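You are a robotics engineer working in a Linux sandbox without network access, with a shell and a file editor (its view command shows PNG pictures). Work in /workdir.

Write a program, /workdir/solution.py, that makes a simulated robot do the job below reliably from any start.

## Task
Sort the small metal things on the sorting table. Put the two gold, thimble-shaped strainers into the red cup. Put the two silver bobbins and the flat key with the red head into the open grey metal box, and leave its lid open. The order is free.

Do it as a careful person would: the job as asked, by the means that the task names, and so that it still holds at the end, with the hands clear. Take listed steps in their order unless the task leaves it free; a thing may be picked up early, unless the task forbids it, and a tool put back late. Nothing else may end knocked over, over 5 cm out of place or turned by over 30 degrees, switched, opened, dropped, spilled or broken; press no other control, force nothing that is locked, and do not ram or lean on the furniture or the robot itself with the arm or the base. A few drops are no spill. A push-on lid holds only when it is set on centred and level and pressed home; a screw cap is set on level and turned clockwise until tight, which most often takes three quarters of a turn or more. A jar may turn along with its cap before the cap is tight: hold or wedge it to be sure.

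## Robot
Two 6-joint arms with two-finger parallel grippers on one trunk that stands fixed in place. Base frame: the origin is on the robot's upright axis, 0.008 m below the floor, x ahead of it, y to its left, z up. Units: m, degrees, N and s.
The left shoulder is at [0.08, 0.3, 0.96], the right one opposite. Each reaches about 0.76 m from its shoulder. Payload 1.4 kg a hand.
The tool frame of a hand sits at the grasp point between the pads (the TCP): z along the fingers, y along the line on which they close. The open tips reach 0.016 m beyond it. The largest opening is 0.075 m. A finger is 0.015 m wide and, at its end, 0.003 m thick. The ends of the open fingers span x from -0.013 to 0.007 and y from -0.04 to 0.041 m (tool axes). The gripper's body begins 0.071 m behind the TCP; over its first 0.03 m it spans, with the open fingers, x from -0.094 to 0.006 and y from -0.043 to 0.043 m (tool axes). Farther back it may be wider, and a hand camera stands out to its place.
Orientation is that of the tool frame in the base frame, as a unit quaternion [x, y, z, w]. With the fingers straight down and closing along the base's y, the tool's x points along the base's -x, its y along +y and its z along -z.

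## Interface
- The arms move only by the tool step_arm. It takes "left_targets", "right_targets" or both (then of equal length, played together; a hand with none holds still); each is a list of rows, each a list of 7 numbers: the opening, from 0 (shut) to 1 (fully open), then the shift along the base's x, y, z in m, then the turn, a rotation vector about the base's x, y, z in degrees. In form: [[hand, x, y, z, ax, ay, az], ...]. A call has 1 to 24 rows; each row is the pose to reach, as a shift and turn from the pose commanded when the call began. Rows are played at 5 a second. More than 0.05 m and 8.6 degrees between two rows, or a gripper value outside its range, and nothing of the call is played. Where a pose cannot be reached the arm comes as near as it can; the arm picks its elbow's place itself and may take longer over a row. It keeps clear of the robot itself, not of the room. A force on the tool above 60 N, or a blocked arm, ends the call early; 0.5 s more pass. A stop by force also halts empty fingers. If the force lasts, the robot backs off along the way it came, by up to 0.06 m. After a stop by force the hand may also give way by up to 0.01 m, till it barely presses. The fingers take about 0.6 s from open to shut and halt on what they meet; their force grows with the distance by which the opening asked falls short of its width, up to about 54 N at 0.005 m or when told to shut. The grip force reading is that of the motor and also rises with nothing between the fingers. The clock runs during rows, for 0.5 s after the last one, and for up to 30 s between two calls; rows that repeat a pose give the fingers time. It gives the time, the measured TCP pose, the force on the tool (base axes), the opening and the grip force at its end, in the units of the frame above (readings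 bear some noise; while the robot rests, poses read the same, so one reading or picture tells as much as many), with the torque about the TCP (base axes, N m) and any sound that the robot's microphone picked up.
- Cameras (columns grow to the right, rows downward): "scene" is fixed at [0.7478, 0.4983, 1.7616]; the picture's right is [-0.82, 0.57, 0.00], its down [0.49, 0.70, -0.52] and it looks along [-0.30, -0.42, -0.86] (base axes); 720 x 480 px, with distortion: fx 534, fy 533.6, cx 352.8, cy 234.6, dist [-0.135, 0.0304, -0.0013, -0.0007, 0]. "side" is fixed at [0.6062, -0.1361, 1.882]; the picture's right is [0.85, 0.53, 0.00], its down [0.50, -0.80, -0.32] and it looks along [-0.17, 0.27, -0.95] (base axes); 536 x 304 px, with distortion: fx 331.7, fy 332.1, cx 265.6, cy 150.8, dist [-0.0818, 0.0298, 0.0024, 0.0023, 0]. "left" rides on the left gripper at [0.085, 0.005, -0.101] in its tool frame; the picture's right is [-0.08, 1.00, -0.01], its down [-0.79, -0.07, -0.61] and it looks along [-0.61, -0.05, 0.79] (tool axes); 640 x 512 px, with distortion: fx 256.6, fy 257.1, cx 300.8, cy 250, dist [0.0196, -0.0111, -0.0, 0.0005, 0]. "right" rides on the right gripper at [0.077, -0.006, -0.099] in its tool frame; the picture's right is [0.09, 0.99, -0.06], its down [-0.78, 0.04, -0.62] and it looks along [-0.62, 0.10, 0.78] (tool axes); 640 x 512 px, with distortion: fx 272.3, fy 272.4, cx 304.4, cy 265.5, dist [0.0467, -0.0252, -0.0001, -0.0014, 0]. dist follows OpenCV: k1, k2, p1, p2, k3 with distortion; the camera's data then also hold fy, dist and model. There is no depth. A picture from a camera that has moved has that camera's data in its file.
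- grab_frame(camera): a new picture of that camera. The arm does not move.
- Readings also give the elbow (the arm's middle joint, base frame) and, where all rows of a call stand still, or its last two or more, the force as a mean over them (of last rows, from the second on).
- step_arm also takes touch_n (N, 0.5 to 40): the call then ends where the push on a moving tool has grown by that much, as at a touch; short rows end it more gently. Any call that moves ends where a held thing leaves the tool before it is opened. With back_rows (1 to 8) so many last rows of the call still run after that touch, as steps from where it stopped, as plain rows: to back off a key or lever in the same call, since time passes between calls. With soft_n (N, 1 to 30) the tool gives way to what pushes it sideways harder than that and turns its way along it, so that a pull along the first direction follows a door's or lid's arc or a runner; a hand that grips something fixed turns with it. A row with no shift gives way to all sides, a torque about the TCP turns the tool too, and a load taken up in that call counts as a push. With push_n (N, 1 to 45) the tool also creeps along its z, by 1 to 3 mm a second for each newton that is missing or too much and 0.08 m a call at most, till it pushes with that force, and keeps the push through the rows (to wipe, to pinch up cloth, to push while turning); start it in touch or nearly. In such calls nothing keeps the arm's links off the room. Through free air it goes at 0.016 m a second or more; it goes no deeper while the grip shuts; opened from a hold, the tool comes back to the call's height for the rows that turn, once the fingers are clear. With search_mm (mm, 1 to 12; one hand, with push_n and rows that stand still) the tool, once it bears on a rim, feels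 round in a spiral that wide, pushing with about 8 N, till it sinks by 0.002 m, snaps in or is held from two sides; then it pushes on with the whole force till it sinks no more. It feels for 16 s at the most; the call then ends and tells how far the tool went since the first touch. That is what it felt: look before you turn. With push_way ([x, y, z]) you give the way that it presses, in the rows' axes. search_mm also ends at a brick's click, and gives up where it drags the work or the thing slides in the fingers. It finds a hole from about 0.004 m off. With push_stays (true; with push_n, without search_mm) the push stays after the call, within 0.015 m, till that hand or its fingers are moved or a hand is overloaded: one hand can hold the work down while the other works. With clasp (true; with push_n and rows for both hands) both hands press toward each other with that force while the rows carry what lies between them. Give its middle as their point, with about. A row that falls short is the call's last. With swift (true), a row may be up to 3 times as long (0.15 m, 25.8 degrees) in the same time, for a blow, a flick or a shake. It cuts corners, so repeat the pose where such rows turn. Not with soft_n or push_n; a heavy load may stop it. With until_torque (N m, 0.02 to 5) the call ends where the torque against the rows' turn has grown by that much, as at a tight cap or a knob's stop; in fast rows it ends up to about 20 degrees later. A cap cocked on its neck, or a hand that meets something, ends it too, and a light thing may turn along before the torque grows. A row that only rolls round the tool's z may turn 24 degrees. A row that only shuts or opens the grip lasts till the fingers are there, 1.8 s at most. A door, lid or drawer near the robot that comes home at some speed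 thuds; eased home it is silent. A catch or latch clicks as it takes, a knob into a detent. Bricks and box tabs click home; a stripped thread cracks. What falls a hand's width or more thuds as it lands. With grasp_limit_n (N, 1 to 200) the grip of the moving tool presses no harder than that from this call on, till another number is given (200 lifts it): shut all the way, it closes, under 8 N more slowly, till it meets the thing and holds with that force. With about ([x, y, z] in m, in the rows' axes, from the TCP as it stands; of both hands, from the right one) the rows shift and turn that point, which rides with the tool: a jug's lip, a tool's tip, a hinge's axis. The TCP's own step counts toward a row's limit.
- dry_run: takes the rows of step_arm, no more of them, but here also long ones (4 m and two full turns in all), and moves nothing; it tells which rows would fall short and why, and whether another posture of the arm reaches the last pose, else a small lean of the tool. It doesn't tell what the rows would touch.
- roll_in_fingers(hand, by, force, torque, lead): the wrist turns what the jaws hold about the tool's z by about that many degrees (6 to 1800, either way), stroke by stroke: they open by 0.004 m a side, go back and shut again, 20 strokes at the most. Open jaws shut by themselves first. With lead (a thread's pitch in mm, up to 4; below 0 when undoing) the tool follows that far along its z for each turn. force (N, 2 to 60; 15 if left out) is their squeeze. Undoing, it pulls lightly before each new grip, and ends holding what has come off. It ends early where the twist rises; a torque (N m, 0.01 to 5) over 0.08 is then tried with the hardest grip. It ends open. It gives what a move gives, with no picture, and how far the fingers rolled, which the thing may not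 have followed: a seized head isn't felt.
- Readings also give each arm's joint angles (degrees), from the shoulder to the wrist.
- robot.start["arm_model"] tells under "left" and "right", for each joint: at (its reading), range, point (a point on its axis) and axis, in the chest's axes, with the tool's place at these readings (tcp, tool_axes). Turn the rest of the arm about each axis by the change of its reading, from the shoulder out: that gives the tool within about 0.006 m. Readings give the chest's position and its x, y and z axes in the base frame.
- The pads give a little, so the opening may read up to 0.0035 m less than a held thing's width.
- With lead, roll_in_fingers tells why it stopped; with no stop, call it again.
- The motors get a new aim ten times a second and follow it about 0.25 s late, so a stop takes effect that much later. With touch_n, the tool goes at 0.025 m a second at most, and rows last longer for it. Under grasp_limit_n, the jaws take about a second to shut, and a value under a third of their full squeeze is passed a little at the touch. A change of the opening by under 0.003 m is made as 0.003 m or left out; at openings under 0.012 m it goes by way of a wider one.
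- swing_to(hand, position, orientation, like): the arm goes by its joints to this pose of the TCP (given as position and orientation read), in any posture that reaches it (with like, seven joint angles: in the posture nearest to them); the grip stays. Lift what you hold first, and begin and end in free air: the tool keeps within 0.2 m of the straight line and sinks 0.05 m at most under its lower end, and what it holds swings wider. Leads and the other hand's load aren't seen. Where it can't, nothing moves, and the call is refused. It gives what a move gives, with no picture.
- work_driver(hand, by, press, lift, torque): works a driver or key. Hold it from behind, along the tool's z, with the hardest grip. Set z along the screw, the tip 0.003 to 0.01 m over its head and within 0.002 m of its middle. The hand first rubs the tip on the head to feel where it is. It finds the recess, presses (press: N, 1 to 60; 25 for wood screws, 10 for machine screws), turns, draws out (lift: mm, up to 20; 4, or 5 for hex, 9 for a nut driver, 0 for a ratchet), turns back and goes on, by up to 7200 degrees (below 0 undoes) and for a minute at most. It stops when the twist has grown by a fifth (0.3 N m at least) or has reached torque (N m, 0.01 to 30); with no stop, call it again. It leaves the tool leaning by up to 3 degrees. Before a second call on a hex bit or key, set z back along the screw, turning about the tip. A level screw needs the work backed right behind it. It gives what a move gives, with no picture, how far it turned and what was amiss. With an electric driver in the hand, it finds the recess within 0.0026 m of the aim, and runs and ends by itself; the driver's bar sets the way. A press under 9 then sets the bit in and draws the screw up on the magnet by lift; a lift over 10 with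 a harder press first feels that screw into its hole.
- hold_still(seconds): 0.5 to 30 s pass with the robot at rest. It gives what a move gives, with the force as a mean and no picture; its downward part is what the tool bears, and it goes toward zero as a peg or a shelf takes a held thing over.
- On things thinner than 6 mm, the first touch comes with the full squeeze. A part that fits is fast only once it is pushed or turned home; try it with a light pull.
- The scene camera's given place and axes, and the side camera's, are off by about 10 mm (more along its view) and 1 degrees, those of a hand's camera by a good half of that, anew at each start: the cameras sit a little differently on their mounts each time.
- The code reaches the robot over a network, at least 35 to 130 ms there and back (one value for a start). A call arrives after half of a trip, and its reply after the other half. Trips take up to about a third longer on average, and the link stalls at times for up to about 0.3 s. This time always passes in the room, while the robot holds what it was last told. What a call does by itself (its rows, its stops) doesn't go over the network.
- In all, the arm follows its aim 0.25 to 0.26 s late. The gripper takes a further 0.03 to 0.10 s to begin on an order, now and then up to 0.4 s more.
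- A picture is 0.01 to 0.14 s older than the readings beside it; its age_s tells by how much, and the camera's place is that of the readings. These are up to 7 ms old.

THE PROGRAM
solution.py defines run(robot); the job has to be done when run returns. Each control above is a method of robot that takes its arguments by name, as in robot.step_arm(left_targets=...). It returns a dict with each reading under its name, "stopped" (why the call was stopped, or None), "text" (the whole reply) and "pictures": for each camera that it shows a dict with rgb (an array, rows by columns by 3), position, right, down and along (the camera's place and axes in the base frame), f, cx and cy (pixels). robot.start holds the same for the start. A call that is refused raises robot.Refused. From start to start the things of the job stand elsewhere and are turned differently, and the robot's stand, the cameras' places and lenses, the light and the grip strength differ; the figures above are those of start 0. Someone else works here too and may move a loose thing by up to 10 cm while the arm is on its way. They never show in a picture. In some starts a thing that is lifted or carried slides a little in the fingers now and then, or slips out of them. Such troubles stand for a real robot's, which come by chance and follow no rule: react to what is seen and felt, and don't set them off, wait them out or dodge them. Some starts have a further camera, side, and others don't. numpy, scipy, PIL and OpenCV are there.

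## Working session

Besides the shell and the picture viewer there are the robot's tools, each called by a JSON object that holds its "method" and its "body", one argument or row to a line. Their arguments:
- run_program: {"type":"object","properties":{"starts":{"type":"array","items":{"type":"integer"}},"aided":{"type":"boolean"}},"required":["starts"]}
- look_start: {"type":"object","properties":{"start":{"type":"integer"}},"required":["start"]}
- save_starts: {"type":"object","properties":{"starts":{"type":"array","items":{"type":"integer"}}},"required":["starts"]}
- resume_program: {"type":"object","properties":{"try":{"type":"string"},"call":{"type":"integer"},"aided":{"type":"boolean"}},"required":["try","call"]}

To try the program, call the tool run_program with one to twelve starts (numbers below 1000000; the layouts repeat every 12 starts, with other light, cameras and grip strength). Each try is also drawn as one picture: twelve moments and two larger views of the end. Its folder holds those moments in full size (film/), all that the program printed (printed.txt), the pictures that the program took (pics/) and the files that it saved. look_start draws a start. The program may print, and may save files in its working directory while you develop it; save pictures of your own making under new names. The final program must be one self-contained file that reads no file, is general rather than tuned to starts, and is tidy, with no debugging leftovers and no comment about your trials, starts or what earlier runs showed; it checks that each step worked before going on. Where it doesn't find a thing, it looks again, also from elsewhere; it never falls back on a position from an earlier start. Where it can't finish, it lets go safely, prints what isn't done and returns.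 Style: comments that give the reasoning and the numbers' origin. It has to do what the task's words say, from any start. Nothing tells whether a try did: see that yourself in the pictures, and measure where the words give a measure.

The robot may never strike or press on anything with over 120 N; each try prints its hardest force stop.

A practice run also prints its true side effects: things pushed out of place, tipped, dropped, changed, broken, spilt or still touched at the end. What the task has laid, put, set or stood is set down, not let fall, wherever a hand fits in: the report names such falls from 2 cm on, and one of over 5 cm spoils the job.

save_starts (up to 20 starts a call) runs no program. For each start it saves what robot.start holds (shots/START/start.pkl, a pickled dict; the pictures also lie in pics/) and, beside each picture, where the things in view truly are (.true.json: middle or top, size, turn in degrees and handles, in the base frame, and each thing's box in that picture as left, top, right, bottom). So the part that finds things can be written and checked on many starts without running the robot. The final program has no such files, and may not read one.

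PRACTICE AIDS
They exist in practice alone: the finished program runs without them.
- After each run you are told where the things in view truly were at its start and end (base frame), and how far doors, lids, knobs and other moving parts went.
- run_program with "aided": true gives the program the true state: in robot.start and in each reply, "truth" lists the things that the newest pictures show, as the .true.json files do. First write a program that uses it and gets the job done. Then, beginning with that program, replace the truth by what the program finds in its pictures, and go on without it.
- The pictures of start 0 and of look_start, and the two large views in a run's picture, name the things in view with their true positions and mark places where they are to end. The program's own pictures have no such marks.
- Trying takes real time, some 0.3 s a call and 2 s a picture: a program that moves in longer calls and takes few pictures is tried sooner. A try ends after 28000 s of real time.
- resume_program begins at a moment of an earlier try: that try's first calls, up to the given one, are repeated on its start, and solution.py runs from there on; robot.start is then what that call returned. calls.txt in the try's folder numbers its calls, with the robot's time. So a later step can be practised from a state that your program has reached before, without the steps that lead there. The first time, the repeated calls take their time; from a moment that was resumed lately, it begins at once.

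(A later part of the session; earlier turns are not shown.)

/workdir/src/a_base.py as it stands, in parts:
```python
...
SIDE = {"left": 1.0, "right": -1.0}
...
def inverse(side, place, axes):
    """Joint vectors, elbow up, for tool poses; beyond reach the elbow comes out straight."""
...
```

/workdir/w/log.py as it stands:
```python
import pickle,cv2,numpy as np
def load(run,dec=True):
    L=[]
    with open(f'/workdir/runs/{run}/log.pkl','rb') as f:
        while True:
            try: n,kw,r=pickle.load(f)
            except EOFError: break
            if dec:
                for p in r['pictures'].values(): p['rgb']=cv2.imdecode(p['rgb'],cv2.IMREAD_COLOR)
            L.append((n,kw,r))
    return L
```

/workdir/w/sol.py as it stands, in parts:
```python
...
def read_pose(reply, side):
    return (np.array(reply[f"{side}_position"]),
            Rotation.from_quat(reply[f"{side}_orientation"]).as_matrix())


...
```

```bash
cd /workdir && ls runs; ls w; cat runs/006_start25/out.txt | cut -c1-220 | sed -n 1,260p
```

```text
002_start0
003_start0
003_start10
003_start3
004_start0
005_start24
005_start25
005_start26
005_start27
005_start28
005_start29
005_start30
005_start31
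005_start32
005_start33
005_start34
005_start35
006_start25
C_005_start24.pkl
C_005_start25.pkl
C_005_start26.pkl
C_005_start27.pkl
C_005_start28.pkl
C_005_start29.pkl
C_005_start30.pkl
C_005_start31.pkl
C_005_start32.pkl
C_005_start33.pkl
C_005_start34.pkl
C_005_start35.pkl
R_24.pkl
R_30.pkl
S_005_start24.pkl
S_005_start25.pkl
S_005_start26.pkl
S_005_start27.pkl
S_005_start28.pkl
S_005_start29.pkl
S_005_start30.pkl
S_005_start31.pkl
S_005_start32.pkl
S_005_start33.pkl
S_005_start34.pkl
S_005_start35.pkl
ba0.py
ba1.py
ba2.py
ba3.py
cal.py
crop.py
det.py
dq.pkl
ev.py
f
fing.py
fing2.py
fing3.py
fit0.py
geo.py
kin.py
lag.py
log.py
m.png
mk.sh
mont.py
mv.py
o1
o2
pl.py
plot.py
rec.py
sc0.png
sc1.png
sc2.png
shp.py
sol.py
st.py
st2.py
t1.py
t2.py
t3.py
t4.py
t5.py
t6.py
[1]   move l [0.3968 0.2998 0.98  ] err [-0.2 -0.9 -2.3] tilt 1 [-1.6, 1.0, -2.7] 0.075
[2]   move l [0.28 0.4  1.03] err [1.4 1.5 1.6] tilt 15 [1.0, -0.9, 1.9] 0.075
[3]   move r [ 0.3989 -0.2984  0.98  ] err [-0.6 -0.4 -2.7] tilt 0 [0.6, 0.7, -2.0] 0.075
[4]   move r [ 0.28 -0.4   1.03] err [-0.3  0.3  2.2] tilt 15 [2.7, 0.4, 2.2] 0.075
[5]   move l [0.36 0.36 1.06] err [0.  0.1 0. ] tilt 25 [-0.3, 1.2, 0.6] 0.075
[7]   move l [0.4  0.42 1.05] err [-1.7 -0.9  0.4] tilt 21 [-2.0, -1.9, -1.5] 0.075
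[9]   move l [0.46 0.33 1.08] err [-0.4  0.5 -0. ] tilt 19 [-4.6, 0.0, -3.6] 0.075
[11]   move l [0.44 0.28 1.04] err [1.2 0.1 0.4] tilt 11 [-3.3, 1.0, -0.4] 0.075
[13]   move l [0.5  0.25 1.14] err [ 0.8 -0.8  0.5] tilt 40 [-0.7, 0.9, -2.5] 0.075
[15]   move l [0.46 0.3  1.04] err [-3.  -0.5 -2.4] tilt 17 [-7.2, -0.7, -3.7] 0.075
[17]   move l [0.4  0.22 0.99] err [ 1.8  1.4 -0.1] tilt 10 [1.6, 0.2, 0.6] 0.075
[19]   move l [0.36 0.12 1.1 ] err [-0.1 -0.3  0.3] tilt 30 [1.3, 0.4, -1.6] 0.075
[21]   move l [0.48 0.05 1.06] err [ 0.1 -0.1  2.8] tilt 29 [-7.2, 3.0, -4.9] 0.075
[23]   move l [ 0.46 -0.06  1.02] err [ 0.3 -0.5  1.8] tilt 33 [-0.7, 1.0, 0.7] 0.075
[25]   move l [0.53 0.06 1.02] err [-0.9 -0.6 -6.5] tilt 44 [4.7, -2.5, 2.0] 0.075
[27]   move l [0.45 0.1  1.06] err [0.5 0.6 1.8] tilt 29 [-2.6, 2.9, -2.6] 0.075
[29]   move l [0.28 0.4  1.03] err [-0.2  1.5  1. ] tilt 15 [3.1, -0.3, 1.9] 0.075
[30]   move r [ 0.36 -0.36  1.06] err [ 0.3 -0.7 -1.1] tilt 25 [-2.8, 0.6, -2.6] 0.075
[32]   move r [ 0.4  -0.42  1.05] err [-0.1  0.4  1.8] tilt 22 [-3.2, 3.7, -2.8] 0.075
[34]   move r [ 0.46 -0.33  1.08] err [-0.1  0.6 -0.3] tilt 19 [-5.4, 0.0, -4.6] 0.075
[36]   move r [ 0.44 -0.28  1.04] err [ 0.6 -0.3  1.5] tilt 12 [-0.7, -0.6, 0.0] 0.075
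[38]   move r [ 0.5  -0.25  1.14] err [ 0.4  0.1 -3.3] tilt 39 [-2.1, -0.5, -3.8] 0.075
[40]   move r [ 0.46 -0.3   1.04] err [-0.8 -0.6 -0.1] tilt 17 [-2.3, -0.4, -0.8] 0.075
[42]   move r [ 0.4  -0.22  0.99] err [ 0.7 -0.7  0.6] tilt 10 [5.2, 0.9, 2.4] 0.075
[44]   move r [ 0.36 -0.12  1.1 ] err [-0.7  0.5  1.2] tilt 30 [1.4, 0.3, -1.2] 0.075
[46]   move r [ 0.48 -0.05  1.06] err [0.3 0.2 2. ] tilt 30 [-6.4, -3.1, -4.3] 0.075
[48]   move r [0.46 0.06 1.02] err [ 0.8  1.4 -6.1] tilt 32 [0.8, 0.8, 0.1] 0.075
[50]   move r [ 0.53 -0.06  1.02] err [-1.  -1.   0.3] tilt 45 [2.9, 2.0, 1.1] 0.075
[52]   move r [ 0.45 -0.1   1.06] err [-0.1  1.2  3.4] tilt 29 [-1.5, -1.5, -1.3] 0.075
[53] calibrated 4238 (array([ 0. , -0.2,  0.6, -0.4, -0.8,  2.9]), array([ 0.0016,  0.0035, -0.019 ])) (array([-0.3, -0.4, -0.3,  3.9,  2.3,  2.8]), array([-0.0021, -0.0035, -0.0054]))
[53] all 0.8518 
     box [0.5751 0.2316 0.8518] -5 0.94 0.32 
     cup [ 0.6264 -0.021   0.8518] 0 1.00 0.57 
     tray [ 0.4799 -0.0463  0.8518] 162 1.00 0.56 
     key [0.4111 0.1472 0.8518] 25 1.00 0.43 
     strainer [ 0.576  -0.1972  0.8518] 0 1.00 0.56 
     strainer [ 0.4409 -0.0822  0.8558] 0 1.00 0.35 
     bobbin [0.4787 0.0225 0.8558] 0 1.00 0.36 
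     bobbin [0.4398 0.3747 0.8518] 0 1.00 0.36
[53] == sort strainer [ 0.576  -0.1972  0.8518]
[53] offer right 0.12487191256905265 0.1604420892019436 1.170735026453922
[54]   move r [ 0.5715 -0.1981  0.94  ] err [-0.9 -1.4  0.8] tilt 39 [-2.1, 0.4, 1.0] 0.0429
[55] again strainer [ 0.576  -0.1972  0.8518] [('strainer', [0, -1, 0], 0, 47)]
[56]   move r [ 0.5713 -0.1993  0.9138] err [ 0.9 -0.3  1.4] tilt 39 [-2.6, -0.1, 0.4] 0.0429
[57]   move r [ 0.5713 -0.1993  0.9138] err [-0.2 -0.2 -0.4] tilt 39 [1.3, 1.3, 1.9] 0.0429
[58] again strainer [ 0.5758 -0.1984  0.8518] [('strainer', [0, 1, 0], 0, 44)]
[59]   move r [ 0.571  -0.1982  0.8918] err [-0.   0.5  0.9] tilt 39 [0.5, -1.0, 2.3] 0.0429
[60]   move r [ 0.571  -0.1982  0.8858] err [-0.  -0.5 -0.6] tilt 39 [0.7, 0.4, 2.2] 0.0429
[61] gripped strainer [ 0.5755 -0.1973  0.8518] 0.0192 [-0.0004  0.0004 -0.0025]
[62]   move r [ 0.5706 -0.1978  0.9553] err [-1.1 -0.8 -6.1] tilt 38 [0.3, -0.1, -3.2] 0.0188
[63]   move r [ 0.6341 -0.0167  0.9562] err [0.7 0.4 1.9] tilt 45 [-2.3, -1.6, 0.5] 0.0188
[64] again cup [ 0.6264 -0.021   0.8518] [('cup', [1, 1, 0], 0, 49)]
[65]   move r [ 0.6361 -0.0148  0.9563] err [ 1.1 -0.1  5.7] tilt 46 [-1.6, -0.3, 0.5] 0.0188
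[66]   move r [ 0.6361 -0.0148  0.9563] err [-1.2 -0.2 -4. ] tilt 45 [-3.5, -2.6, -2.3] 0.0188
[67]   move r [ 0.6361 -0.0148  0.9563] err [0.8 0.3 0.6] tilt 46 [3.7, 2.5, 0.6] 0.0188
[68]   move r [ 0.6361 -0.0148  0.9042] err [-1.1  0.4 -4.7] tilt 45 [6.1, 4.0, 1.1] 0.0188
[69]   move r [ 0.6361 -0.0148  0.9042] err [1.7 0.1 5.2] tilt 46 [8.4, 4.2, -0.3] 0.0188
[70]   move r [ 0.6361 -0.0148  0.9042] err [-2.4 -1.2 -2.7] tilt 44 [-3.1, -1.9, -0.4] 0.0188
[71]   move r [ 0.6361 -0.0148  0.8892] err [0.4 0.6 1.3] tilt 45 [2.5, 1.1, 0.7] 0.0188
[71] release [ 0.6441 -0.011   0.8597] fall 0.003236025730706249 tip 6.0 0.3254364332941513
[73]   move r [ 0.6366 -0.0146  0.9393] err [1.5 1.5 5.8] tilt 46 [-7.1, -4.2, -2.7] 0.0258
[74] again strainer [ 0.6441 -0.011   0.8548] [('strainer', [-2, -1, 0], 0, 23)]
[74] == sort strainer [ 0.4409 -0.0822  0.8558]
[74] offer left 0.16655087546695016 4.872519773745502 1.173415268525553
[74] offer right 0.08346182480374627 1.8878459194891368 1.058257183032818
[75]   move r [ 0.4368 -0.0846  0.9397] err [-0.  -0.7 -2.8] tilt 42 [4.4, 2.4, 0.7] 0.0429
[76] again strainer [ 0.4409 -0.0822  0.8558] [('strainer', [3, 2, 0], 0, 31)]
[77]   move r [ 0.4399 -0.082   0.9175] err [0.4 0.2 1.9] tilt 42 [1.7, 0.1, 1.4] 0.0429
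[78]   move r [ 0.4399 -0.082   0.9175] err [-0.6 -0.5 -0.2] tilt 42 [-0.4, -0.8, 1.9] 0.0429
[79] again strainer [ 0.4441 -0.0796  0.8558] [('strainer', [0, 0, 0], 0, 21), ('strainer', [0, 0, 0], 0, 21)]
[80]   move r [ 0.4391 -0.0827  0.8955] err [-0.6  0.8 -0.2] tilt 42 [2.9, 1.2, 1.2] 0.0429
[81]   move r [ 0.4391 -0.0827  0.8895] err [ 0.5 -1.2  0.4] tilt 42 [-0.9, 0.4, 2.7] 0.0429
[82] gripped strainer [ 0.4432 -0.0803  0.8558] 0.0203 [ 0.0008 -0.0016 -0.001 ]
[83]   move r [ 0.4399 -0.0843  0.9565] err [ 0.2  0.1 -1.5] tilt 42 [2.0, 1.7, -1.5] 0.0203
[84]   move r [ 0.6126 -0.0289  0.9585] err [-0.9  0.2  1.6] tilt 40 [-10.6, -6.5, -3.2] 0.0203
[85] again cup [ 0.6284 -0.0191  0.8518] [('cup', [2, -2, 0], 0, 54)]
[86]   move r [ 0.6154 -0.031   0.9585] err [0.1 0.4 2.9] tilt 40 [-5.6, -3.5, -1.7] 0.0203
[87]   move r [ 0.6154 -0.031   0.9585] err [ -1.6  -0.1 -16.1] tilt 39 [5.8, 3.2, 0.9] 0.0203
[88]   move r [ 0.6138 -0.0311  0.9576] err [ 2.  -1.3 14.9] tilt 41 [2.8, 1.1, 1.1] 0.0203
[89]   move r [ 0.4399 -0.0843  0.9565] err [-0.7  0.4 -4. ] tilt 41 [4.6, 2.1, 1.3] 0.0203
[90]   move r [ 0.4399 -0.0843  0.8915] err [-0.3 -0.4  1.5] tilt 42 [0.1, 0.2, 1.7] 0.0203
[91] SETBACK something is in the hand's way
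[92]   move r [ 0.4397 -0.0848  0.9397] err [2.4 1.3 0.6] tilt 43 [0.2, 0.3, -2.3] 0.0274
[93]   move r [ 0.46 -0.05  1.04] err [-1.1  1.   2.6] tilt 20 [-10.0, -7.2, -7.2] 0.0745
[95]   move r [ 0.47 -0.15  1.06] err [ 0.2 -0.  -3.9] tilt 21 [4.2, 1.6, 2.5] 0.0745
[97]   move r [ 0.42 -0.25  1.02] err [ 0.7 -0.4  1.5] tilt 4 [4.5, 1.3, 1.5] 0.0745
[99]   move r [ 0.44 -0.42  1.05] err [-1.1  0.3  1.8] tilt 14 [0.0, 0.7, -0.1] 0.0745
[101]   move r [ 0.28 -0.4   1.03] err [-0.   0.3  0.1] tilt 15 [2.1, -0.6, 2.2] 0.0745
[102]   move l [0.44 0.42 1.05] err [-0.9 -0.6  1.7] tilt 16 [-6.7, -1.6, -4.7] 0.075
[104]   move l [0.42 0.25 1.02] err [ 0.7 -0.  -1.7] tilt 7 [-2.1, 0.4, 0.7] 0.075
[106]   move l [0.47 0.15 1.06] err [ 2.8 -1.7 -0.2] tilt 22 [0.0, 0.6, 0.4] 0.075
[108]   move l [0.46 0.05 1.04] err [-3.8  2.7  0.5] tilt 21 [-6.8, 4.5, -5.2] 0.075
[109] again box [0.5751 0.2316 0.8518] [('box', [-1, 1, 0], -1, 29), ('box', [0, 4, 0], -1, 30)]
[109] again cup [ 0.6312 -0.0213  0.8518] [('cup', [-5, 0, 0], 0, 54)]
[109] again tray [ 0.4799 -0.0463  0.8518] [('tray', [0, 0, 0], 0, 58)]
[109] all 0.8518 
     box [0.5736 0.2336 0.8518] -6 0.94 0.29 
     cup [ 0.6257 -0.0221  0.8518] 0 1.00 0.54 
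     tray [ 0.4794 -0.0472  0.8518] 162 1.00 0.58 
     key [0.4094 0.1454 0.8518] 26 1.00 0.43 
     strainer [ 0.6417 -0.0122  0.8548] 15 1.00 0.30 
     strainer [ 0.4406 -0.082   0.8558] 0 1.00 0.29 
     bobbin [0.4391 0.3747 0.8518] 0 1.00 0.32 
     bobbin [0.4779 0.0206 0.8558] 0 1.00 0.32
[109] == sort strainer [ 0.4406 -0.082   0.8558]
[109] offer left 0.1665510017966151 4.98268961420389 1.1721993702809121
[109] offer right 0.0832054142620559 2.449966947947748 1.0531039964387068
[110]   move l [0.28 0.4  1.03] err [ 0.4 -2.1  0.3] tilt 15 [1.2, 0.1, -0.1] 0.075
[111]   move r [ 0.4367 -0.0843  0.94  ] err [-0.5 -1.5 -0.3] tilt 39 [-2.7, -0.9, -0.3] 0.0446
[112] again strainer [ 0.4406 -0.082   0.8558] [('strainer', [0, 10, 0], 0, 6), ('strainer', [53, 64, 0], 0, 31)]
[113]   move r [ 0.491  -0.0209  0.94  ] err [1.2 0.6 1.1] tilt 40 [-4.0, -3.5, -1.2] 0.0446
[114] again strainer [ 0.4943 -0.0178  0.8558] [('strainer', [6, 6, 0], 0, 21), ('strainer', [6, 6, 0], 0, 21)]
[115]   move r [ 0.4961 -0.0123  0.94  ] err [-0.9  0.3  0.4] tilt 39 [-3.7, -3.7, -2.1] 0.0446
[116] again strainer [ 0.5006 -0.0113  0.8558] [('strainer', [2, -4, 0], 0, 15)]
[116] SETBACK the strainer is no longer where it was
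[117]   move r [ 0.48 -0.02  1.04] err [ 1.6  0.  -0.3] tilt 28 [-6.0, -3.5, -5.1] 0.0747
[119]   move r [ 0.4  -0.15  1.04] err [-2.2 -0.1 -2.6] tilt 9 [4.2, 3.0, 2.8] 0.0747
[121]   move r [ 0.46 -0.3   1.06] err [ 1.1 -0.9  1.9] tilt 18 [-4.7, 1.1, -3.6] 0.0747
[123]   move r [ 0.38 -0.38  1.05] err [-0.   1.4 -1.4] tilt 10 [2.6, -0.9, 1.1] 0.0747
[125]   move r [ 0.28 -0.4   1.03] err [-0.8 -0.1  1. ] tilt 15 [4.3, -0.3, 2.5] 0.0747
[126]   move l [0.38 0.38 1.05] err [ 0.5  1.3 -0.5] tilt 10 [-4.5, 0.0, -3.8] 0.075
[128]   move l [0.46 0.3  1.06] err [0.6 0.3 0.7] tilt 20 [1.0, 0.5, 0.9] 0.075
[130]   move l [0.4  0.15 1.04] err [-2.3  0.7 -0.9] tilt 11 [0.7, 0.2, 1.2] 0.075
[132]   move l [0.48 0.02 1.04] err [ 1.7 -0.9  1.3] tilt 29 [-6.4, 5.2, -5.1] 0.075
[133] again box [0.5736 0.2336 0.8518] [('box', [1, -3, 0], 1, 32)]
[133] again cup [ 0.6257 -0.0221  0.8518] [('cup', [0, -1, 0], 0, 58)]
[133] again tray [ 0.4794 -0.0472  0.8518] [('tray', [0, 0, 0], 0, 57)]
[133] all 0.8518 
     box [0.5747 0.2297 0.8518] -5 0.94 0.32 
     cup [ 0.6264 -0.0232  0.8518] 0 1.00 0.58 
     tray [ 0.4796 -0.0478  0.8518] 162 1.00 0.57 
     key [0.4119 0.146  0.8518] 26 1.00 0.45 
     strainer [ 0.494  -0.0212  0.8558] 0 1.00 0.37 
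     strainer [ 0.6417 -0.0122  0.8548] 15 1.00 0.30 
     bobbin [0.4785 0.0209 0.8558] 0 1.00 0.35 
     bobbin [0.4401 0.3777 0.8518] 0 1.00 0.31
[133] == sort strainer [ 0.494  -0.0212  0.8558]
[133] offer left 0.16655083089311873 5.101393697501615 1.1897623331640714
[133] offer right 0.08320539283212014 2.452499981123272 1.1296292447170577
[134]   move l [0.28 0.4  1.03] err [ 0.1 -0.3 -0.5] tilt 15 [0.2, -0.5, 0.3] 0.075
[135]   move r [ 0.4902 -0.0236  0.94  ] err [0.8 0.2 1.9] tilt 40 [-3.3, -2.8, -0.5] 0.042
[136] again strainer [ 0.494  -0.0212  0.8558] [('strainer', [-4, 0, 0], 0, 23), ('strainer', [0, 4, 0], 0, 29), ('strainer', [0, 4, 0], 0, 29), ('strainer', [0, 4, 0], 0, 29)]
[137]   move r [ 0.4909 -0.0202  0.9178] err [-0.3 -1.2 -2. ] tilt 38 [0.8, 1.7, 1.0] 0.042
[138]   move r [ 0.4909 -0.0202  0.9178] err [ 0.1 -0.6 -1.5] tilt 39 [-1.1, -0.1, -1.2] 0.042
[139]   move r [ 0.4909 -0.0202  0.9178] err [ 0.1  1.2 -0.8] tilt 39 [2.5, 2.0, -0.7] 0.042
[140] again strainer [ 0.4943 -0.0171  0.8558] [('strainer', [1, 0, 0], 0, 24), ('strainer', [1, 0, 0], 0, 24)]
[141]   move r [ 0.4919 -0.0202  0.8958] err [ 0.5 -0.5  4.1] tilt 40 [-0.1, -0.2, 1.9] 0.042
[142]   move r [ 0.4919 -0.0202  0.8958] err [-0.8 -0.3 -1.1] tilt 39 [-6.1, -5.1, -0.6] 0.042
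[143]   move r [ 0.4919 -0.0202  0.8898] err [-0.2  0.1  0.7] tilt 39 [1.3, 0.1, 2.2] 0.042
[144] gripped strainer [ 0.4953 -0.0171  0.8558] 0.0196 [-0.0001  0.0002 -0.0006]
[145]   move r [ 0.4919 -0.02    0.9572] err [ 0.  -0.4 -5.2] tilt 39 [-0.2, -0.3, -3.0] 0.0194
[146]   move r [ 0.6086 -0.0317  0.9583] err [-1.1  0.8  0.1] tilt 39 [-8.7, -4.5, -3.8] 0.0194
[147] again cup [ 0.6264 -0.0232  0.8518] [('cup', [3, 0, 0], 0, 56)]
[148]   move r [ 0.6121 -0.0314  0.9583] err [-0.7  0.5 -3.5] tilt 39 [3.3, 2.9, 1.1] 0.0194
[149]   move r [ 0.6121 -0.0314  0.9583] err [ 1.   0.2 -0.3] tilt 40 [-0.2, 0.7, -1.3] 0.0194
[150]   move r [ 0.6121 -0.0314  0.9182] err [ 1.1 -0.7  7.5] tilt 37 [-12.5, -6.1, -3.0] 0.0194
[151]   move r [ 0.6121 -0.0314  0.9182] err [0.6 0.2 4.6] tilt 37 [-5.9, -3.6, -2.0] 0.0194
[152]   move r [ 0.6121 -0.0314  0.9182] err [-1.3  0.1 -5.6] tilt 36 [0.8, 0.6, 1.7] 0.0194
[153]   move r [ 0.6121 -0.0314  0.9032] err [-0.8 -1.1 -6.9] tilt 35 [8.7, 4.3, -0.2] 0.0194
[153] release [ 0.6138 -0.0315  0.8627] fall 0.0068433722084737525 tip 3.0 2.629381279239673
[155]   move r [ 0.6113 -0.0323  0.9402] err [ 3.5 -1.5 11.6] tilt 38 [-4.3, -3.0, -0.5] 0.0264
[156] again strainer [ 0.6138 -0.0315  0.8548] [('strainer', [9, 3, 0], 0, 12), ('fallen strainer', [101, -13, -3], 302, 20)]
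[156] == sort fallen strainer [ 0.7154 -0.0448  0.8518]
[156] SETBACK neither hand can bring it to its vessel
[157]   move r [ 0.46 -0.05  1.04] err [-0.4  3.  -4.1] tilt 20 [6.9, 3.3, 2.7] 0.075
[159]   move r [ 0.47 -0.15  1.06] err [-0.   0.6 -2.7] tilt 21 [2.8, 1.7, 0.3] 0.075
[161]   move r [ 0.42 -0.25  1.02] err [-2.1 -1.2  2.2] tilt 4 [9.5, 2.6, 4.9] 0.075
[163]   move r [ 0.44 -0.42  1.05] err [-0.1  0.4  1.4] tilt 14 [-3.9, 2.0, -3.1] 0.075
[165]   move r [ 0.28 -0.4   1.03] err [ 0.4 -0.3  0.4] tilt 15 [2.3, -0.3, 2.9] 0.075
[166]   move l [0.44 0.42 1.05] err [-0.5 -0.3  0.3] tilt 16 [-5.0, -0.9, -2.8] 0.075
[168]   move l [0.42 0.25 1.02] err [-1.8 -0.3 -1.7] tilt 6 [-3.1, 1.6, -1.6] 0.075
[170]   move l [0.47 0.15 1.06] err [ 4.2 -0.5  0.9] tilt 23 [-3.1, 2.6, -2.7] 0.075
[172]   move l [0.46 0.05 1.04] err [-2.1  1.5 -0.8] tilt 21 [5.8, -3.6, 3.6] 0.075
[173] again box [0.5747 0.2297 0.8518] [('box', [0, 6, 0], -1, 29), ('box', [0, 6, 0], -1, 29)]
[173] again cup [ 0.6299 -0.0229  0.8518] [('cup', [-4, 0, 0], 0, 53)]
[173] again tray [ 0.4796 -0.0478  0.8518] [('tray', [0, 0, 0], 0, 57)]
[173] all 0.8518 
     box [0.5746 0.2361 0.8518] -6 0.94 0.29 
     cup [ 0.6255 -0.0223  0.8518] 0 1.00 0.53 
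     tray [ 0.4794 -0.0475  0.8518] 162 1.00 0.57 
     key [0.4095 0.1452 0.8518] 26 1.00 0.41 
     strainer [ 0.6417 -0.0122  0.8548] 15 1.00 0.30 
     bobbin [0.4391 0.3745 0.8518] 0 1.00 0.33 
     bobbin [0.4779 0.0204 0.8558] 0 1.00 0.31
[173] == sort key [0.4095 0.1452 0.8518]
[173] offer left 0.9212342653861173 0.04000000000000001 0.8945944837619034
[173] offer right 0.9248469617572274 7.8806345046120585 1.2400376387601524
[174]   move l [0.405  0.143  0.9408] err [ 0.8 -1.4 -0.2] tilt 18 [3.7, -2.9, 0.6] 0.0481
[175] again key [0.4095 0.1452 0.8518] [('key', [4, 4, 0], 1, 39)]
[176]   move l [0.4093 0.1473 0.8948] err [-0.9  1.2  1.5] tilt 18 [-0.5, -0.9, 2.6] 0.0481
[177]   move l [0.4093 0.1473 0.8948] err [ 1.3 -1.6  0.5] tilt 18 [-5.1, 3.0, -2.0] 0.0481
[178]   move l [0.4093 0.1473 0.8948] err [-0.3  1.  -1.5] tilt 18 [2.2, -2.1, 0.4] 0.0481
[179] again key [0.4137 0.1495 0.8518] [('key', [0, 0, 0], -2, 47)]
[180]   move l [0.4101 0.1472 0.8728] err [-0.4 -0.3  1.6] tilt 18 [-0.4, -0.6, 1.9] 0.0481
[181]   move l [0.4101 0.1472 0.8728] err [ 0.3 -0.1 -0.2] tilt 18 [-0.1, 0.5, 0.9] 0.0481
[182]   move l [0.4101 0.1472 0.8668] err [ 0.7 -0.2  5.1] tilt 18 [0.3, -1.3, 5.1] 0.0481
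[183] gripped key [0.4145 0.1494 0.8518] 0.0251 [-0.0012  0.0022  0.0047]
[184]   move l [0.4089 0.1494 0.9435] err [ 0.9  0.2 -6.7] tilt 18 [-0.7, 0.6, -2.5] 0.0251
[185]   move l [0.5476 0.2087 0.9435] err [-1.1 -2.4  2.1] tilt 18 [-7.0, 0.2, -3.5] 0.0251
[186] again box [0.5746 0.2361 0.8518] [('box', [3, -2, 0], 2, 26), ('box', [24, -4, 0], 2, 32)]
[187]   move l [0.5732 0.2033 0.9438] err [0.1 0.3 1.6] tilt 20 [-6.2, 1.1, -2.5] 0.0251
[188] again box [0.5993 0.2312 0.8518] [('box', [-15, 1, 0], 1, 31)]
[189]   move l [0.5584 0.2046 0.9435] err [ 0.7 -0.9 -5.2] tilt 18 [-1.5, 0.2, -2.7] 0.0251
[190] again box [0.584  0.233  0.8518] [('box', [-3, 0, 0], -2, 27), ('box', [9, -1, 0], -1, 27)]
[191]   move l [0.5538 0.2045 0.9435] err [-0.4  0.5 -1.6] tilt 18 [7.7, -1.0, 1.9] 0.0251
[192]   move l [0.5538 0.2045 0.9435] err [-0.5  0.5 -0.5] tilt 18 [5.0, -0.4, 0.4] 0.0251
[193]   move l [0.5538 0.2045 0.8905] err [-0.4 -0.1  2.3] tilt 18 [0.7, -0.5, 0.3] 0.0251
[194]   move l [0.5538 0.2045 0.8905] err [ 0.4 -0.3  0.3] tilt 18 [-1.9, 0.9, -0.3] 0.0251
[195]   move l [0.5538 0.2045 0.8755] err [0.5 0.1 3. ] tilt 18 [0.0, 0.5, 1.0] 0.0251
[195] release [0.5589 0.2015 0.8587] fall 0.004969937591601914 tip 0.0 0.04000000000000001
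[197]   move l [0.5542 0.2046 0.941 ] err [-0.2  0.6  1.3] tilt 19 [-8.8, 1.6, -3.2] 0.0321
[198] again key [0.5589 0.2015 0.8538] [('key', [-2, 3, 0], 2, 47)]
[198] == sort bobbin [0.4391 0.3745 0.8518]
[198] offer left 0.041570433802680405 0.04000000000000001 0.918589743595418
[199]   move l [0.4345 0.3736 0.9408] err [ 1.1 -0.3 -3. ] tilt 17 [4.3, 0.0, 0.6] 0.0471
[200] again bobbin [0.4391 0.3745 0.8518] [('bobbin', [2, 1, 0], 0, 31)]
[201]   move l [0.4368 0.3748 0.8988] err [-0.1 -0.2  1.5] tilt 18 [1.4, 1.4, 2.1] 0.0471
[202]   move l [0.4368 0.3748 0.8988] err [-0.1  0.4  0.3] tilt 18 [-0.2, 0.1, 1.3] 0.0471
[203] again bobbin [0.4414 0.3757 0.8518] [('bobbin', [0, 0, 0], 0, 37)]
[204]   move l [0.4372 0.3747 0.8768] err [-0.5 -0.3  0.4] tilt 18 [-0.7, 0.0, 1.9] 0.0471
[205]   move l [0.4372 0.3747 0.8708] err [-1.  -0.2  0.6] tilt 18 [-1.7, -1.0, 2.5] 0.0471
[206] gripped bobbin [0.4417 0.3756 0.8518] 0.0234 [0.0009 0.0012 0.0001]
[207]   move l [0.438  0.3759 0.943 ] err [-1.2 -0.2 -2.5] tilt 17 [-3.7, -1.8, -3.4] 0.0234
[208]   move l [0.5798 0.2664 0.9432] err [ 0.7 -1.3  4. ] tilt 20 [-7.9, 1.5, -3.2] 0.0234
[209] again box [0.5801 0.2323 0.8518] [('box', [-1, -2, 0], 0, 37)]
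[210]   move l [0.5815 0.2967 0.9432] err [-0.1 -0.8  0.2] tilt 20 [-6.5, -1.0, -1.9] 0.0234
[211]   move l [0.5815 0.2967 0.89  ] err [ 0.3  0.9 -0.9] tilt 18 [-2.5, -1.1, -1.0] 0.0234
[212]   move l [0.5815 0.2967 0.875 ] err [-0.1 -0.6  0.8] tilt 18 [-0.6, 0.6, 0.5] 0.0234
[212] release [0.5848 0.2945 0.8565] fall 0.002751969325307302 tip 0.0 0.1771679991196405
[214]   move l [0.5812 0.2959 0.9409] err [-0.6  0.2 -1. ] tilt 19 [-7.0, -0.2, -2.2] 0.0302
[215] again bobbin [0.5848 0.2945 0.8538] [('bobbin', [-1, 1, 0], 0, 26), ('bobbin', [-1, 1, 0], 19, 26)]
[215] == sort bobbin [0.4779 0.0204 0.8558]
[215] offer left 0.6874815024037089 1.253746460751381 1.054672523980018
[215] offer right 0.009393959308490248 7.978521388892631 1.1969822501192446
[216]   move l [0.4766 0.0249 0.9408] err [1.  2.6 0.9] tilt 18 [-3.5, 1.1, 0.4] 0.0473
[217] again bobbin [0.4779 0.0204 0.8558] [('bobbin', [0, -1, 0], 0, 30)]
[218]   move l [0.4765 0.0233 0.9028] err [-0.2 -1.  -6. ] tilt 18 [6.2, -3.5, 0.1] 0.0473
[219]   move l [0.4765 0.0233 0.9028] err [-2.2  1.4 -1.6] tilt 17 [1.4, -0.4, -1.9] 0.0473
[220]   move l [0.4765 0.0233 0.9028] err [ 0.8 -0.1 -0.1] tilt 18 [2.6, -0.9, -0.6] 0.0473
[221] again bobbin [0.4777 0.0189 0.8558] [('bobbin', [0, -1, 0], 0, 28), ('bobbin', [0, -1, 0], 0, 28), ('fallen bobbin', [0, 5, 0], 99, 20)]
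[222]   move l [0.4773 0.0223 0.8808] err [ 0.5 -1.3  0.6] tilt 18 [6.4, -2.6, 0.8] 0.0473
[223]   move l [0.4773 0.0223 0.8748] err [-1.   0.3  1.1] tilt 18 [-2.1, 2.3, -2.0] 0.0473
[224] gripped bobbin [0.4786 0.0179 0.8558] 0.0241 [-0.0001 -0.0004  0.0037]
[225]   move l [0.4772 0.0219 0.9465] err [ 0.7 -0.1  2.3] tilt 19 [-6.3, 2.8, -2.3] 0.0241
[226]   move l [0.5857 0.1635 0.9473] err [ 0.2 -1.   1.2] tilt 25 [-5.8, 0.9, -1.8] 0.0241
[227] again box [0.5787 0.23   0.8518] [('box', [0, 3, 0], 1, 48)]
[228]   move l [0.5879 0.1674 0.9473] err [-0.2  0.2  0.2] tilt 25 [-4.0, -0.3, -0.5] 0.0241
[229]   move l [0.5879 0.1674 0.8999] err [-0.9  0.9 -5.2] tilt 21 [-5.3, 0.5, -0.3] 0.0241
[230]   move l [0.5879 0.1674 0.8999] err [ 0.1 -1.1  0.4] tilt 21 [-10.5, 2.7, -3.0] 0.0241
[231]   move l [0.5879 0.1674 0.8849] err [-0.4  1.4 -3.5] tilt 21 [7.3, -1.8, 0.6] 0.0241
[231] release [0.593  0.1683 0.8589] fall 0.004501566019066261 tip 3.0 0.6912973530246918
[233]   move l [0.5876 0.169  0.9409] err [ 1.6 -0.5 10. ] tilt 25 [-6.5, 1.6, -0.9] 0.0312
[234] again bobbin [0.593  0.1683 0.8538] [('bobbin', [-2, 0, 0], 0, 20)]
[235]   move l [0.48 0.02 1.04] err [ 0.4  0.2 -2.1] tilt 29 [-3.4, 2.8, -1.4] 0.0747
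[237]   move l [0.4  0.15 1.04] err [-0.9  0.  -4.2] tilt 11 [2.5, -1.8, 0.1] 0.0747
[239]   move l [0.46 0.3  1.06] err [-1.1  0.3  1.7] tilt 19 [-5.4, -0.4, -3.1] 0.0747
[241]   move l [0.38 0.38 1.05] err [ 0.5 -1.  -1.6] tilt 10 [4.2, 0.6, 3.1] 0.0747
[243]   move l [0.28 0.4  1.03] err [0.1 0.1 1.2] tilt 16 [2.6, -0.4, 2.3] 0.0747
[244]   move r [ 0.38 -0.38  1.05] err [ 1.   0.4 -0.4] tilt 10 [-4.9, 0.0, -3.3] 0.075
[246]   move r [ 0.46 -0.3   1.06] err [-0.9 -0.9  0.3] tilt 17 [-9.0, 0.0, -6.5] 0.075
```

```bash
cd /workdir && cat w/ev.py w/t3.py w/cal.py w/det.py w/lag.py w/pl.py w/mont.py w/plot.py
```

```text
import sys,time,pickle
from sol import *
np.set_printoptions(suppress=True,precision=1,linewidth=170)
NM={'inlet strainer':'strainer','bobbin':'bobbin','coin drawer key':'key','coin cup':'cup','amenity tray':'tray','cash box':'box'}
def tt(T):
    out=[]
    for t in T:
        if t['name'] not in NM: continue
        k=NM[t['name']]; p=np.r_[t['centre'][:2],t['foot_top_z'][0]]; yaw=t['yaw']; sc=1
        if k=='key': p=p-yawed(yaw)[:,0]*.015
        if k in('box','tray'): yaw+=90
        if k=='box': sc=t['size'][0]/.25
        if k=='tray': sc=t['size'][0]/.2
        out.append(Thing(k,p,yaw,sc))
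    return sorted(out,key=lambda t:(t.shape,t.place[2]))
if __name__=='__main__':
  for run in sys.argv[1:]:
    arms,V,T=pickle.load(open(f'C_{run}.pkl','rb')); T=tt(T); S=[v for v in V if v.survey]; t0=time.time()
    F=[fit(t,S,[.015,.015,.01,5*(t.shape in'key tray box'),.04*(t.shape in 'cup tray box')],rounds=9) for t in T]
    A=np.array([t.place for t in T]); B=np.array([t.place for t in F]); a=A[:,0]+1j*A[:,1]; b=B[:,0]+1j*B[:,1]
    r=((b-b.mean())*np.conj(a-a.mean())).sum(); r/=abs(r); e=(b-b.mean())-(a-a.mean())*r; dz=(B-A)[:,2]
    print(run[-2:],round(time.time()-t0),''.join(t.shape[:3]+' ' for t in T),(B-A).mean(0)*1000,'xy',abs(e)*1000,'z',(dz-np.median(dz))*1000,'m',np.int32([f.match*100 for f in F]),'sc',np.int32([round((f.scale-t.scale)*100) for f,t in zip(F,T) if t.shape in 'cup tray box']))
from ev import *
from mont import mont
def show(v,things,scene=None,z=2,crop=None,pad=20):
    im=cv2.resize(v.rgb[:,:,::-1],None,fx=z,fy=z,interpolation=cv2.INTER_CUBIC); U=[]
    for t in things:
        u=v.project(v.outline(t,scene)[0]); U.append(u)
        for p in u: cv2.circle(im,np.int32((p+.5)*z),1,(0,200,0),-1)
    if crop:
        u=np.vstack(U)
        if not len(u): return None
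        c=(u.min(0)+u.max(0))/2*z; r=int((np.ptp(u,axis=0).max()/2+pad)*z); im=cv2.getRectSubPix(im,(2*r,2*r),tuple(c))
    return im[::-1,::-1].copy()
if __name__=='__main__':
  ims=[]
  for s in range(24,36):
    arms,V,T=pickle.load(open(f'C_005_start{s}.pkl','rb'))
    print(s,[t['size'] for n in('cash box','coin cup','amenity tray','bobbin','coin drawer key') for t in [t for t in T if t['name']==n][:1]],[(np.round(tt(T)[2].to_own(np.array([t['pivot']]+t['handles']))*tt(T)[2].scale*1000).tolist(),t['now']) for t in T if t['name']=='cash box lid'])
    if s in(25,):
        b=fit(tt(T)[2],V[:10],[.015,.015,.0,5,.04],rounds=9)
        ims+=[show(V[k],[b],crop=1) for k in(0,1,2,4,9,13)]
  mont([i for i in ims if i is not None],'m.png',3,600)
import sys,time,pickle
from sol import *
from log import load
np.set_printoptions(suppress=True,precision=1,linewidth=170)
for run in sys.argv[1:]:
    L=load(run); arms={h:Arm(h,L[0][2]) for h in SIDE}; V=[]; cnt={h:0 for h in SIDE}
    for k,(n,kw,r) in enumerate(L):
        if n=='step_arm': last=r
        if n=='grab_frame' and kw['camera'] in SIDE:
            h=kw['camera']; v=View(r['pictures'][h],arms[h],finger_parts(last[h+'_finger_gap'])); v.truth=r.get('truth'); v.k=k; cnt[h]+=1; v.survey=cnt[h]<=10; V.append(v)
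    t=time.time(); m=calibrate(list(arms.values()),[v for v in V if v.survey])
    for v in V:
        if not v.survey: v.update_pose()
    sd=np.sqrt(np.diag(calibrate.cov))[:32].reshape(2,16)*ERROR_SIZES
    for a,d in zip(arms.values(),sd):
        print(run[-2:],a.side[0],m,calibrate.n,round(time.time()-t),np.degrees(a.offsets),round(np.degrees(a.sag),2),a.shift*1000,Rotation.from_matrix(a.eye_axes@a.mount_axes.T).as_rotvec(degrees=True),'sd',np.degrees(d[3:6]),flush=True)
    pickle.dump((arms,V,L[0][2]['truth']),open(f'C_{run}.pkl','wb'))
from t3 import *
for run in sys.argv[1:]:
    arms,V,T=pickle.load(open(f'C_{run}.pkl','rb')); T=tt(T); S=[v for v in V if v.survey]; t0=time.time()
    sc=Scene(S); out=f'{run[-2:]} z{(sc.table-T[0].place[2])*1000:.1f}'
    for kind in list(WALLS)+list(WANTED):
        t1=time.time(); f=sc.search(kind,S); L=sorted(sc.last,key=lambda t:-t.match); got=[]
        if kind in WALLS: sc.vessels[kind]=L[0]; got=L[:1]; rest=[t for t in L if length(t.place-L[0].place)>.03]
        else:
            for t in L:
                if sc.has_room(t) and len(got)<WANTED[kind]: sc.things.append(t); got.append(t)
            rest=[t for t in L if sc.has_room(t)]
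        if kind in WANTED:
            for t in rest[:2]:
                if t.match>.24:
                    v=max(sc.showing(t,S) or S,key=lambda v:fit(t,[v],[0]*5,sc,1,1).match); im=show(v,[t],sc,3,1,25)
                    if im is not None: cv2.imwrite(f'f/{run[-2:]}_{t.shape}_{t.match*100:.0f}_{len(sc.showing(t,S))}.png',im)
        out+=f' |{kind[:3]}'
        for t in got:
            alt=[u.match for u in L if u.shape!=t.shape and length(u.place-t.place)<.03]
            out+=f' {"F"*(t.shape!=kind)}{min(length((t.place-u.place)[:2]) for u in T if u.kind==kind)*1000:.0f}mm {t.match*100:.0f}'+(f'/{max(alt)*100:.0f}' if alt else '')
        out+=f' ({rest[0].match*100:.0f})' if rest else ''
    print(out,f'{time.time()-t0:.0f}s',flush=True)
    pickle.dump(sc,open(f'S_{run}.pkl','wb'))
import sys; sys.path.insert(0,'../src')
from a_base import *
from log import load
from plot import scat
from mont import mont
np.set_printoptions(suppress=True,precision=2,linewidth=170)
A=[]
for s in range(24,36):
    L=load(f'005_start{s}',False)
    for h in SIDE:
        pose=lambda r:(np.array(r[h+'_position']),Rotation.from_quat(r[h+'_orientation']).as_matrix())
        p,R=pose(L[0][2]); D=[]; qp=inverse(h,p,R)
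        for n,kw,r in L[1:]:
            if n!='step_arm' or h+'_targets' not in kw: continue
            rows=np.array(kw[h+'_targets']); P=p+rows[:,1:4]; RR=Rotation.from_rotvec(rows[:,4:],degrees=True).as_matrix()@R
            qc=inverse(h,P,RR); p,R=P[-1],RR[-1]; q=inverse(h,*pose(r))
            p1,R1=forward(h,q); p2,R2=forward(h,q+np.eye(6)*1e-5)
            J=np.c_[(p2-p1),Rotation.from_matrix(R2@R1.T).as_rotvec()]/1e-5
            tau=J@np.r_[r[h+'_ft_force'],r[h+'_torque']]
            D.append([np.degrees(qc[-1]-q),np.degrees(qc[-1]-qc[-4]),tau,np.degrees(q)]); qp=q
        D=np.array(D); A.append(D)

ims=[]
for k in(0,1,8):
  for j in range(6): ims.append(scat([(A[k][:,1,j],A[k][:,0,j])],f'dq j{j+1}'))
for j in range(6): ims.append(scat([(A[8][:,2,j],A[8][:,0,j]),(A[1][:,2,j],A[1][:,0,j])],f'tau j{j+1}'))
mont(ims,'m.png',6,300,[' ']*24)
from t3 import *
for run in sys.argv[1:]:
    arms,V,T=pickle.load(open(f'C_{run}.pkl','rb')); sc=pickle.load(open(f'S_{run}.pkl','rb')); j=Job.__new__(Job); j.scene=sc; out=run[-2:]; t0=time.time()
    class H: pass
    j.hands=[]
    for a in arms.values(): h=H(); h.arm=a; h.side=a.side; j.hands.append(h)
    for t in j.waiting():
        try: h=j.choose_hand(t)
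        except Setback as e: out+=' | FAIL '+t.shape; continue
        g=plan_grip(h.arm,sc,t); r=plan_release(h.arm,sc,t,g); tl=lambda R:int(np.degrees(np.arccos(min(1,abs(R[2,2]))))); m=r.axes@g.axes.T
        spot=r.place+m@(t.place-g.place); hold=HOLDS[t.shape]
        out+=f' | {t.shape[:3]} {h.side[0]} t{tl(g.axes)} roll{np.degrees(h.arm.joints_for(g.place,g.axes)[0][5]):.0f} c{room(sc,hand_balls(h.arm,hold.width+SPARE),g.place,g.axes,t)*1000:.0f}>t{tl(r.axes)} c{room(sc,hand_balls(h.arm,hold.width+LET_GO),r.place,r.axes,t)*1000:.0f} f{(carried(load_points(t,g),r.place,r.axes)[:,2].min()-sc.floor(spot))*1000:.0f}'
        sc.update(t,replace(t,place=np.r_[spot[:2],sc.floor(spot)]))
    print(out,round(time.time()-t0))
import sys,cv2,numpy as np
def mont(ims,out,cols=3,w=480,labels=None):
    t=[]
    for i,im in enumerate(ims):
        lab=labels[i] if labels else str(i)
        if isinstance(im,str): lab=im.split('/')[-1][:-4] if not labels else lab; im=cv2.imread(im)
        if not t: h=int(im.shape[0]*w/im.shape[1])
        im=cv2.resize(im,(w,h),interpolation=cv2.INTER_AREA if im.shape[1]>w else cv2.INTER_CUBIC)
        cv2.putText(im,lab,(3,14),0,0.45,(0,0,0),3);cv2.putText(im,lab,(3,14),0,0.45,(0,255,255),1)
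        t.append(im)
    while len(t)%cols: t.append(np.zeros_like(t[0]))
    cv2.imwrite(out,np.vstack([np.hstack(t[i:i+cols]) for i in range(0,len(t),cols)]))
if __name__=='__main__':
    mont(sys.argv[4:],sys.argv[1],int(sys.argv[2]),int(sys.argv[3]))
import numpy as np,cv2
COL=[(255,0,0),(0,0,255),(0,160,0),(200,0,200),(0,150,200),(0,0,0)]
def scat(series,title,w=300,h=200,line=False):
    im=np.full((h,w,3),255,np.uint8); X=np.concatenate([s[0] for s in series]);Y=np.concatenate([s[1] for s in series])
    f=lambda x,y:(int(10+(x-X.min())/(np.ptp(X)+1e-9)*(w-20)),int(h-10-(y-Y.min())/(np.ptp(Y)+1e-9)*(h-35)))
    cv2.line(im,f(X.min(),0),f(X.max(),0),(200,)*3);cv2.line(im,f(0,Y.min()),f(0,Y.max()),(200,)*3)
    for k,(x,y) in enumerate(series):
        for a,b in zip(x,y): cv2.circle(im,f(a,b),2,COL[k%6],-1)
        if line: cv2.polylines(im,[np.array([f(a,b) for a,b in zip(x,y)])],False,COL[k%6])
    cv2.putText(im,f'{title} x{X.min():.1f}..{X.max():.1f} y{Y.min():.2f}..{Y.max():.2f}',(3,12),0,.38,(0,0,0)); cv2.rectangle(im,(0,0),(w-1,h-1),(0,0,0))
    return im
```

```bash
cd /workdir/w && cat > jl.py <<'EOF'
import sys; sys.path.insert(0,'../src')
from a_base import *
from log import load
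np.set_printoptions(suppress=True,precision=2,linewidth=200,floatmode='fixed',sign=' ')
L=load(sys.argv[1],False); a,b=int(sys.argv[2]),int(sys.argv[3])
st={}
for h in SIDE:
    p,R=read_pose(L[0][2],h); st[h]=(p,R,inverse(h,p,R),inverse(h,p,R))
for k,(n,kw,r) in enumerate(L):
    if n!='step_arm': continue
    h='left' if 'left_targets' in kw else 'right'; p,R,qc0,q0=st[h]
    rows=np.array(kw[h+'_targets']); P=p+rows[:,1:4]; RR=Rotation.from_rotvec(rows[:,4:],degrees=True).as_matrix()@R
    qc=inverse(h,P,RR); q=inverse(h,*read_pose(r,h)); st[h]=(P[-1],RR[-1],qc[-1],q)
    if a<=k<=b: print(k,h[0],len(rows),'dcmd',np.degrees(qc[-1]-qc0)[:4],'lastd',np.degrees(qc[-1]-qc[-3])[1:4],'cmd-q',np.degrees(qc[-1]-q)[:5],'q',np.degrees(q)[1:4].round().astype(int),'dz',round((read_pose(r,h)[0]-P[-1])[2]*1000,1), np.array(r[h+'_joint angles'])[[1,3,4]]-np.degrees(q)[1:4])
EOF
python jl.py 006_start25 54 92; python jl.py 006_start25 145 156
```

```text
Traceback (most recent call last):
  File "/workdir/w/jl.py", line 8, in <module>
    p,R=read_pose(L[0][2],h); st[h]=(p,R,inverse(h,p,R),inverse(h,p,R))
        ^^^^^^^^^
NameError: name 'read_pose' is not defined
Traceback (most recent call last):
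  File "/workdir/w/jl.py", line 8, in <module>
    p,R=read_pose(L[0][2],h); st[h]=(p,R,inverse(h,p,R),inverse(h,p,R))
        ^^^^^^^^^
NameError: name 'read_pose' is not defined
```

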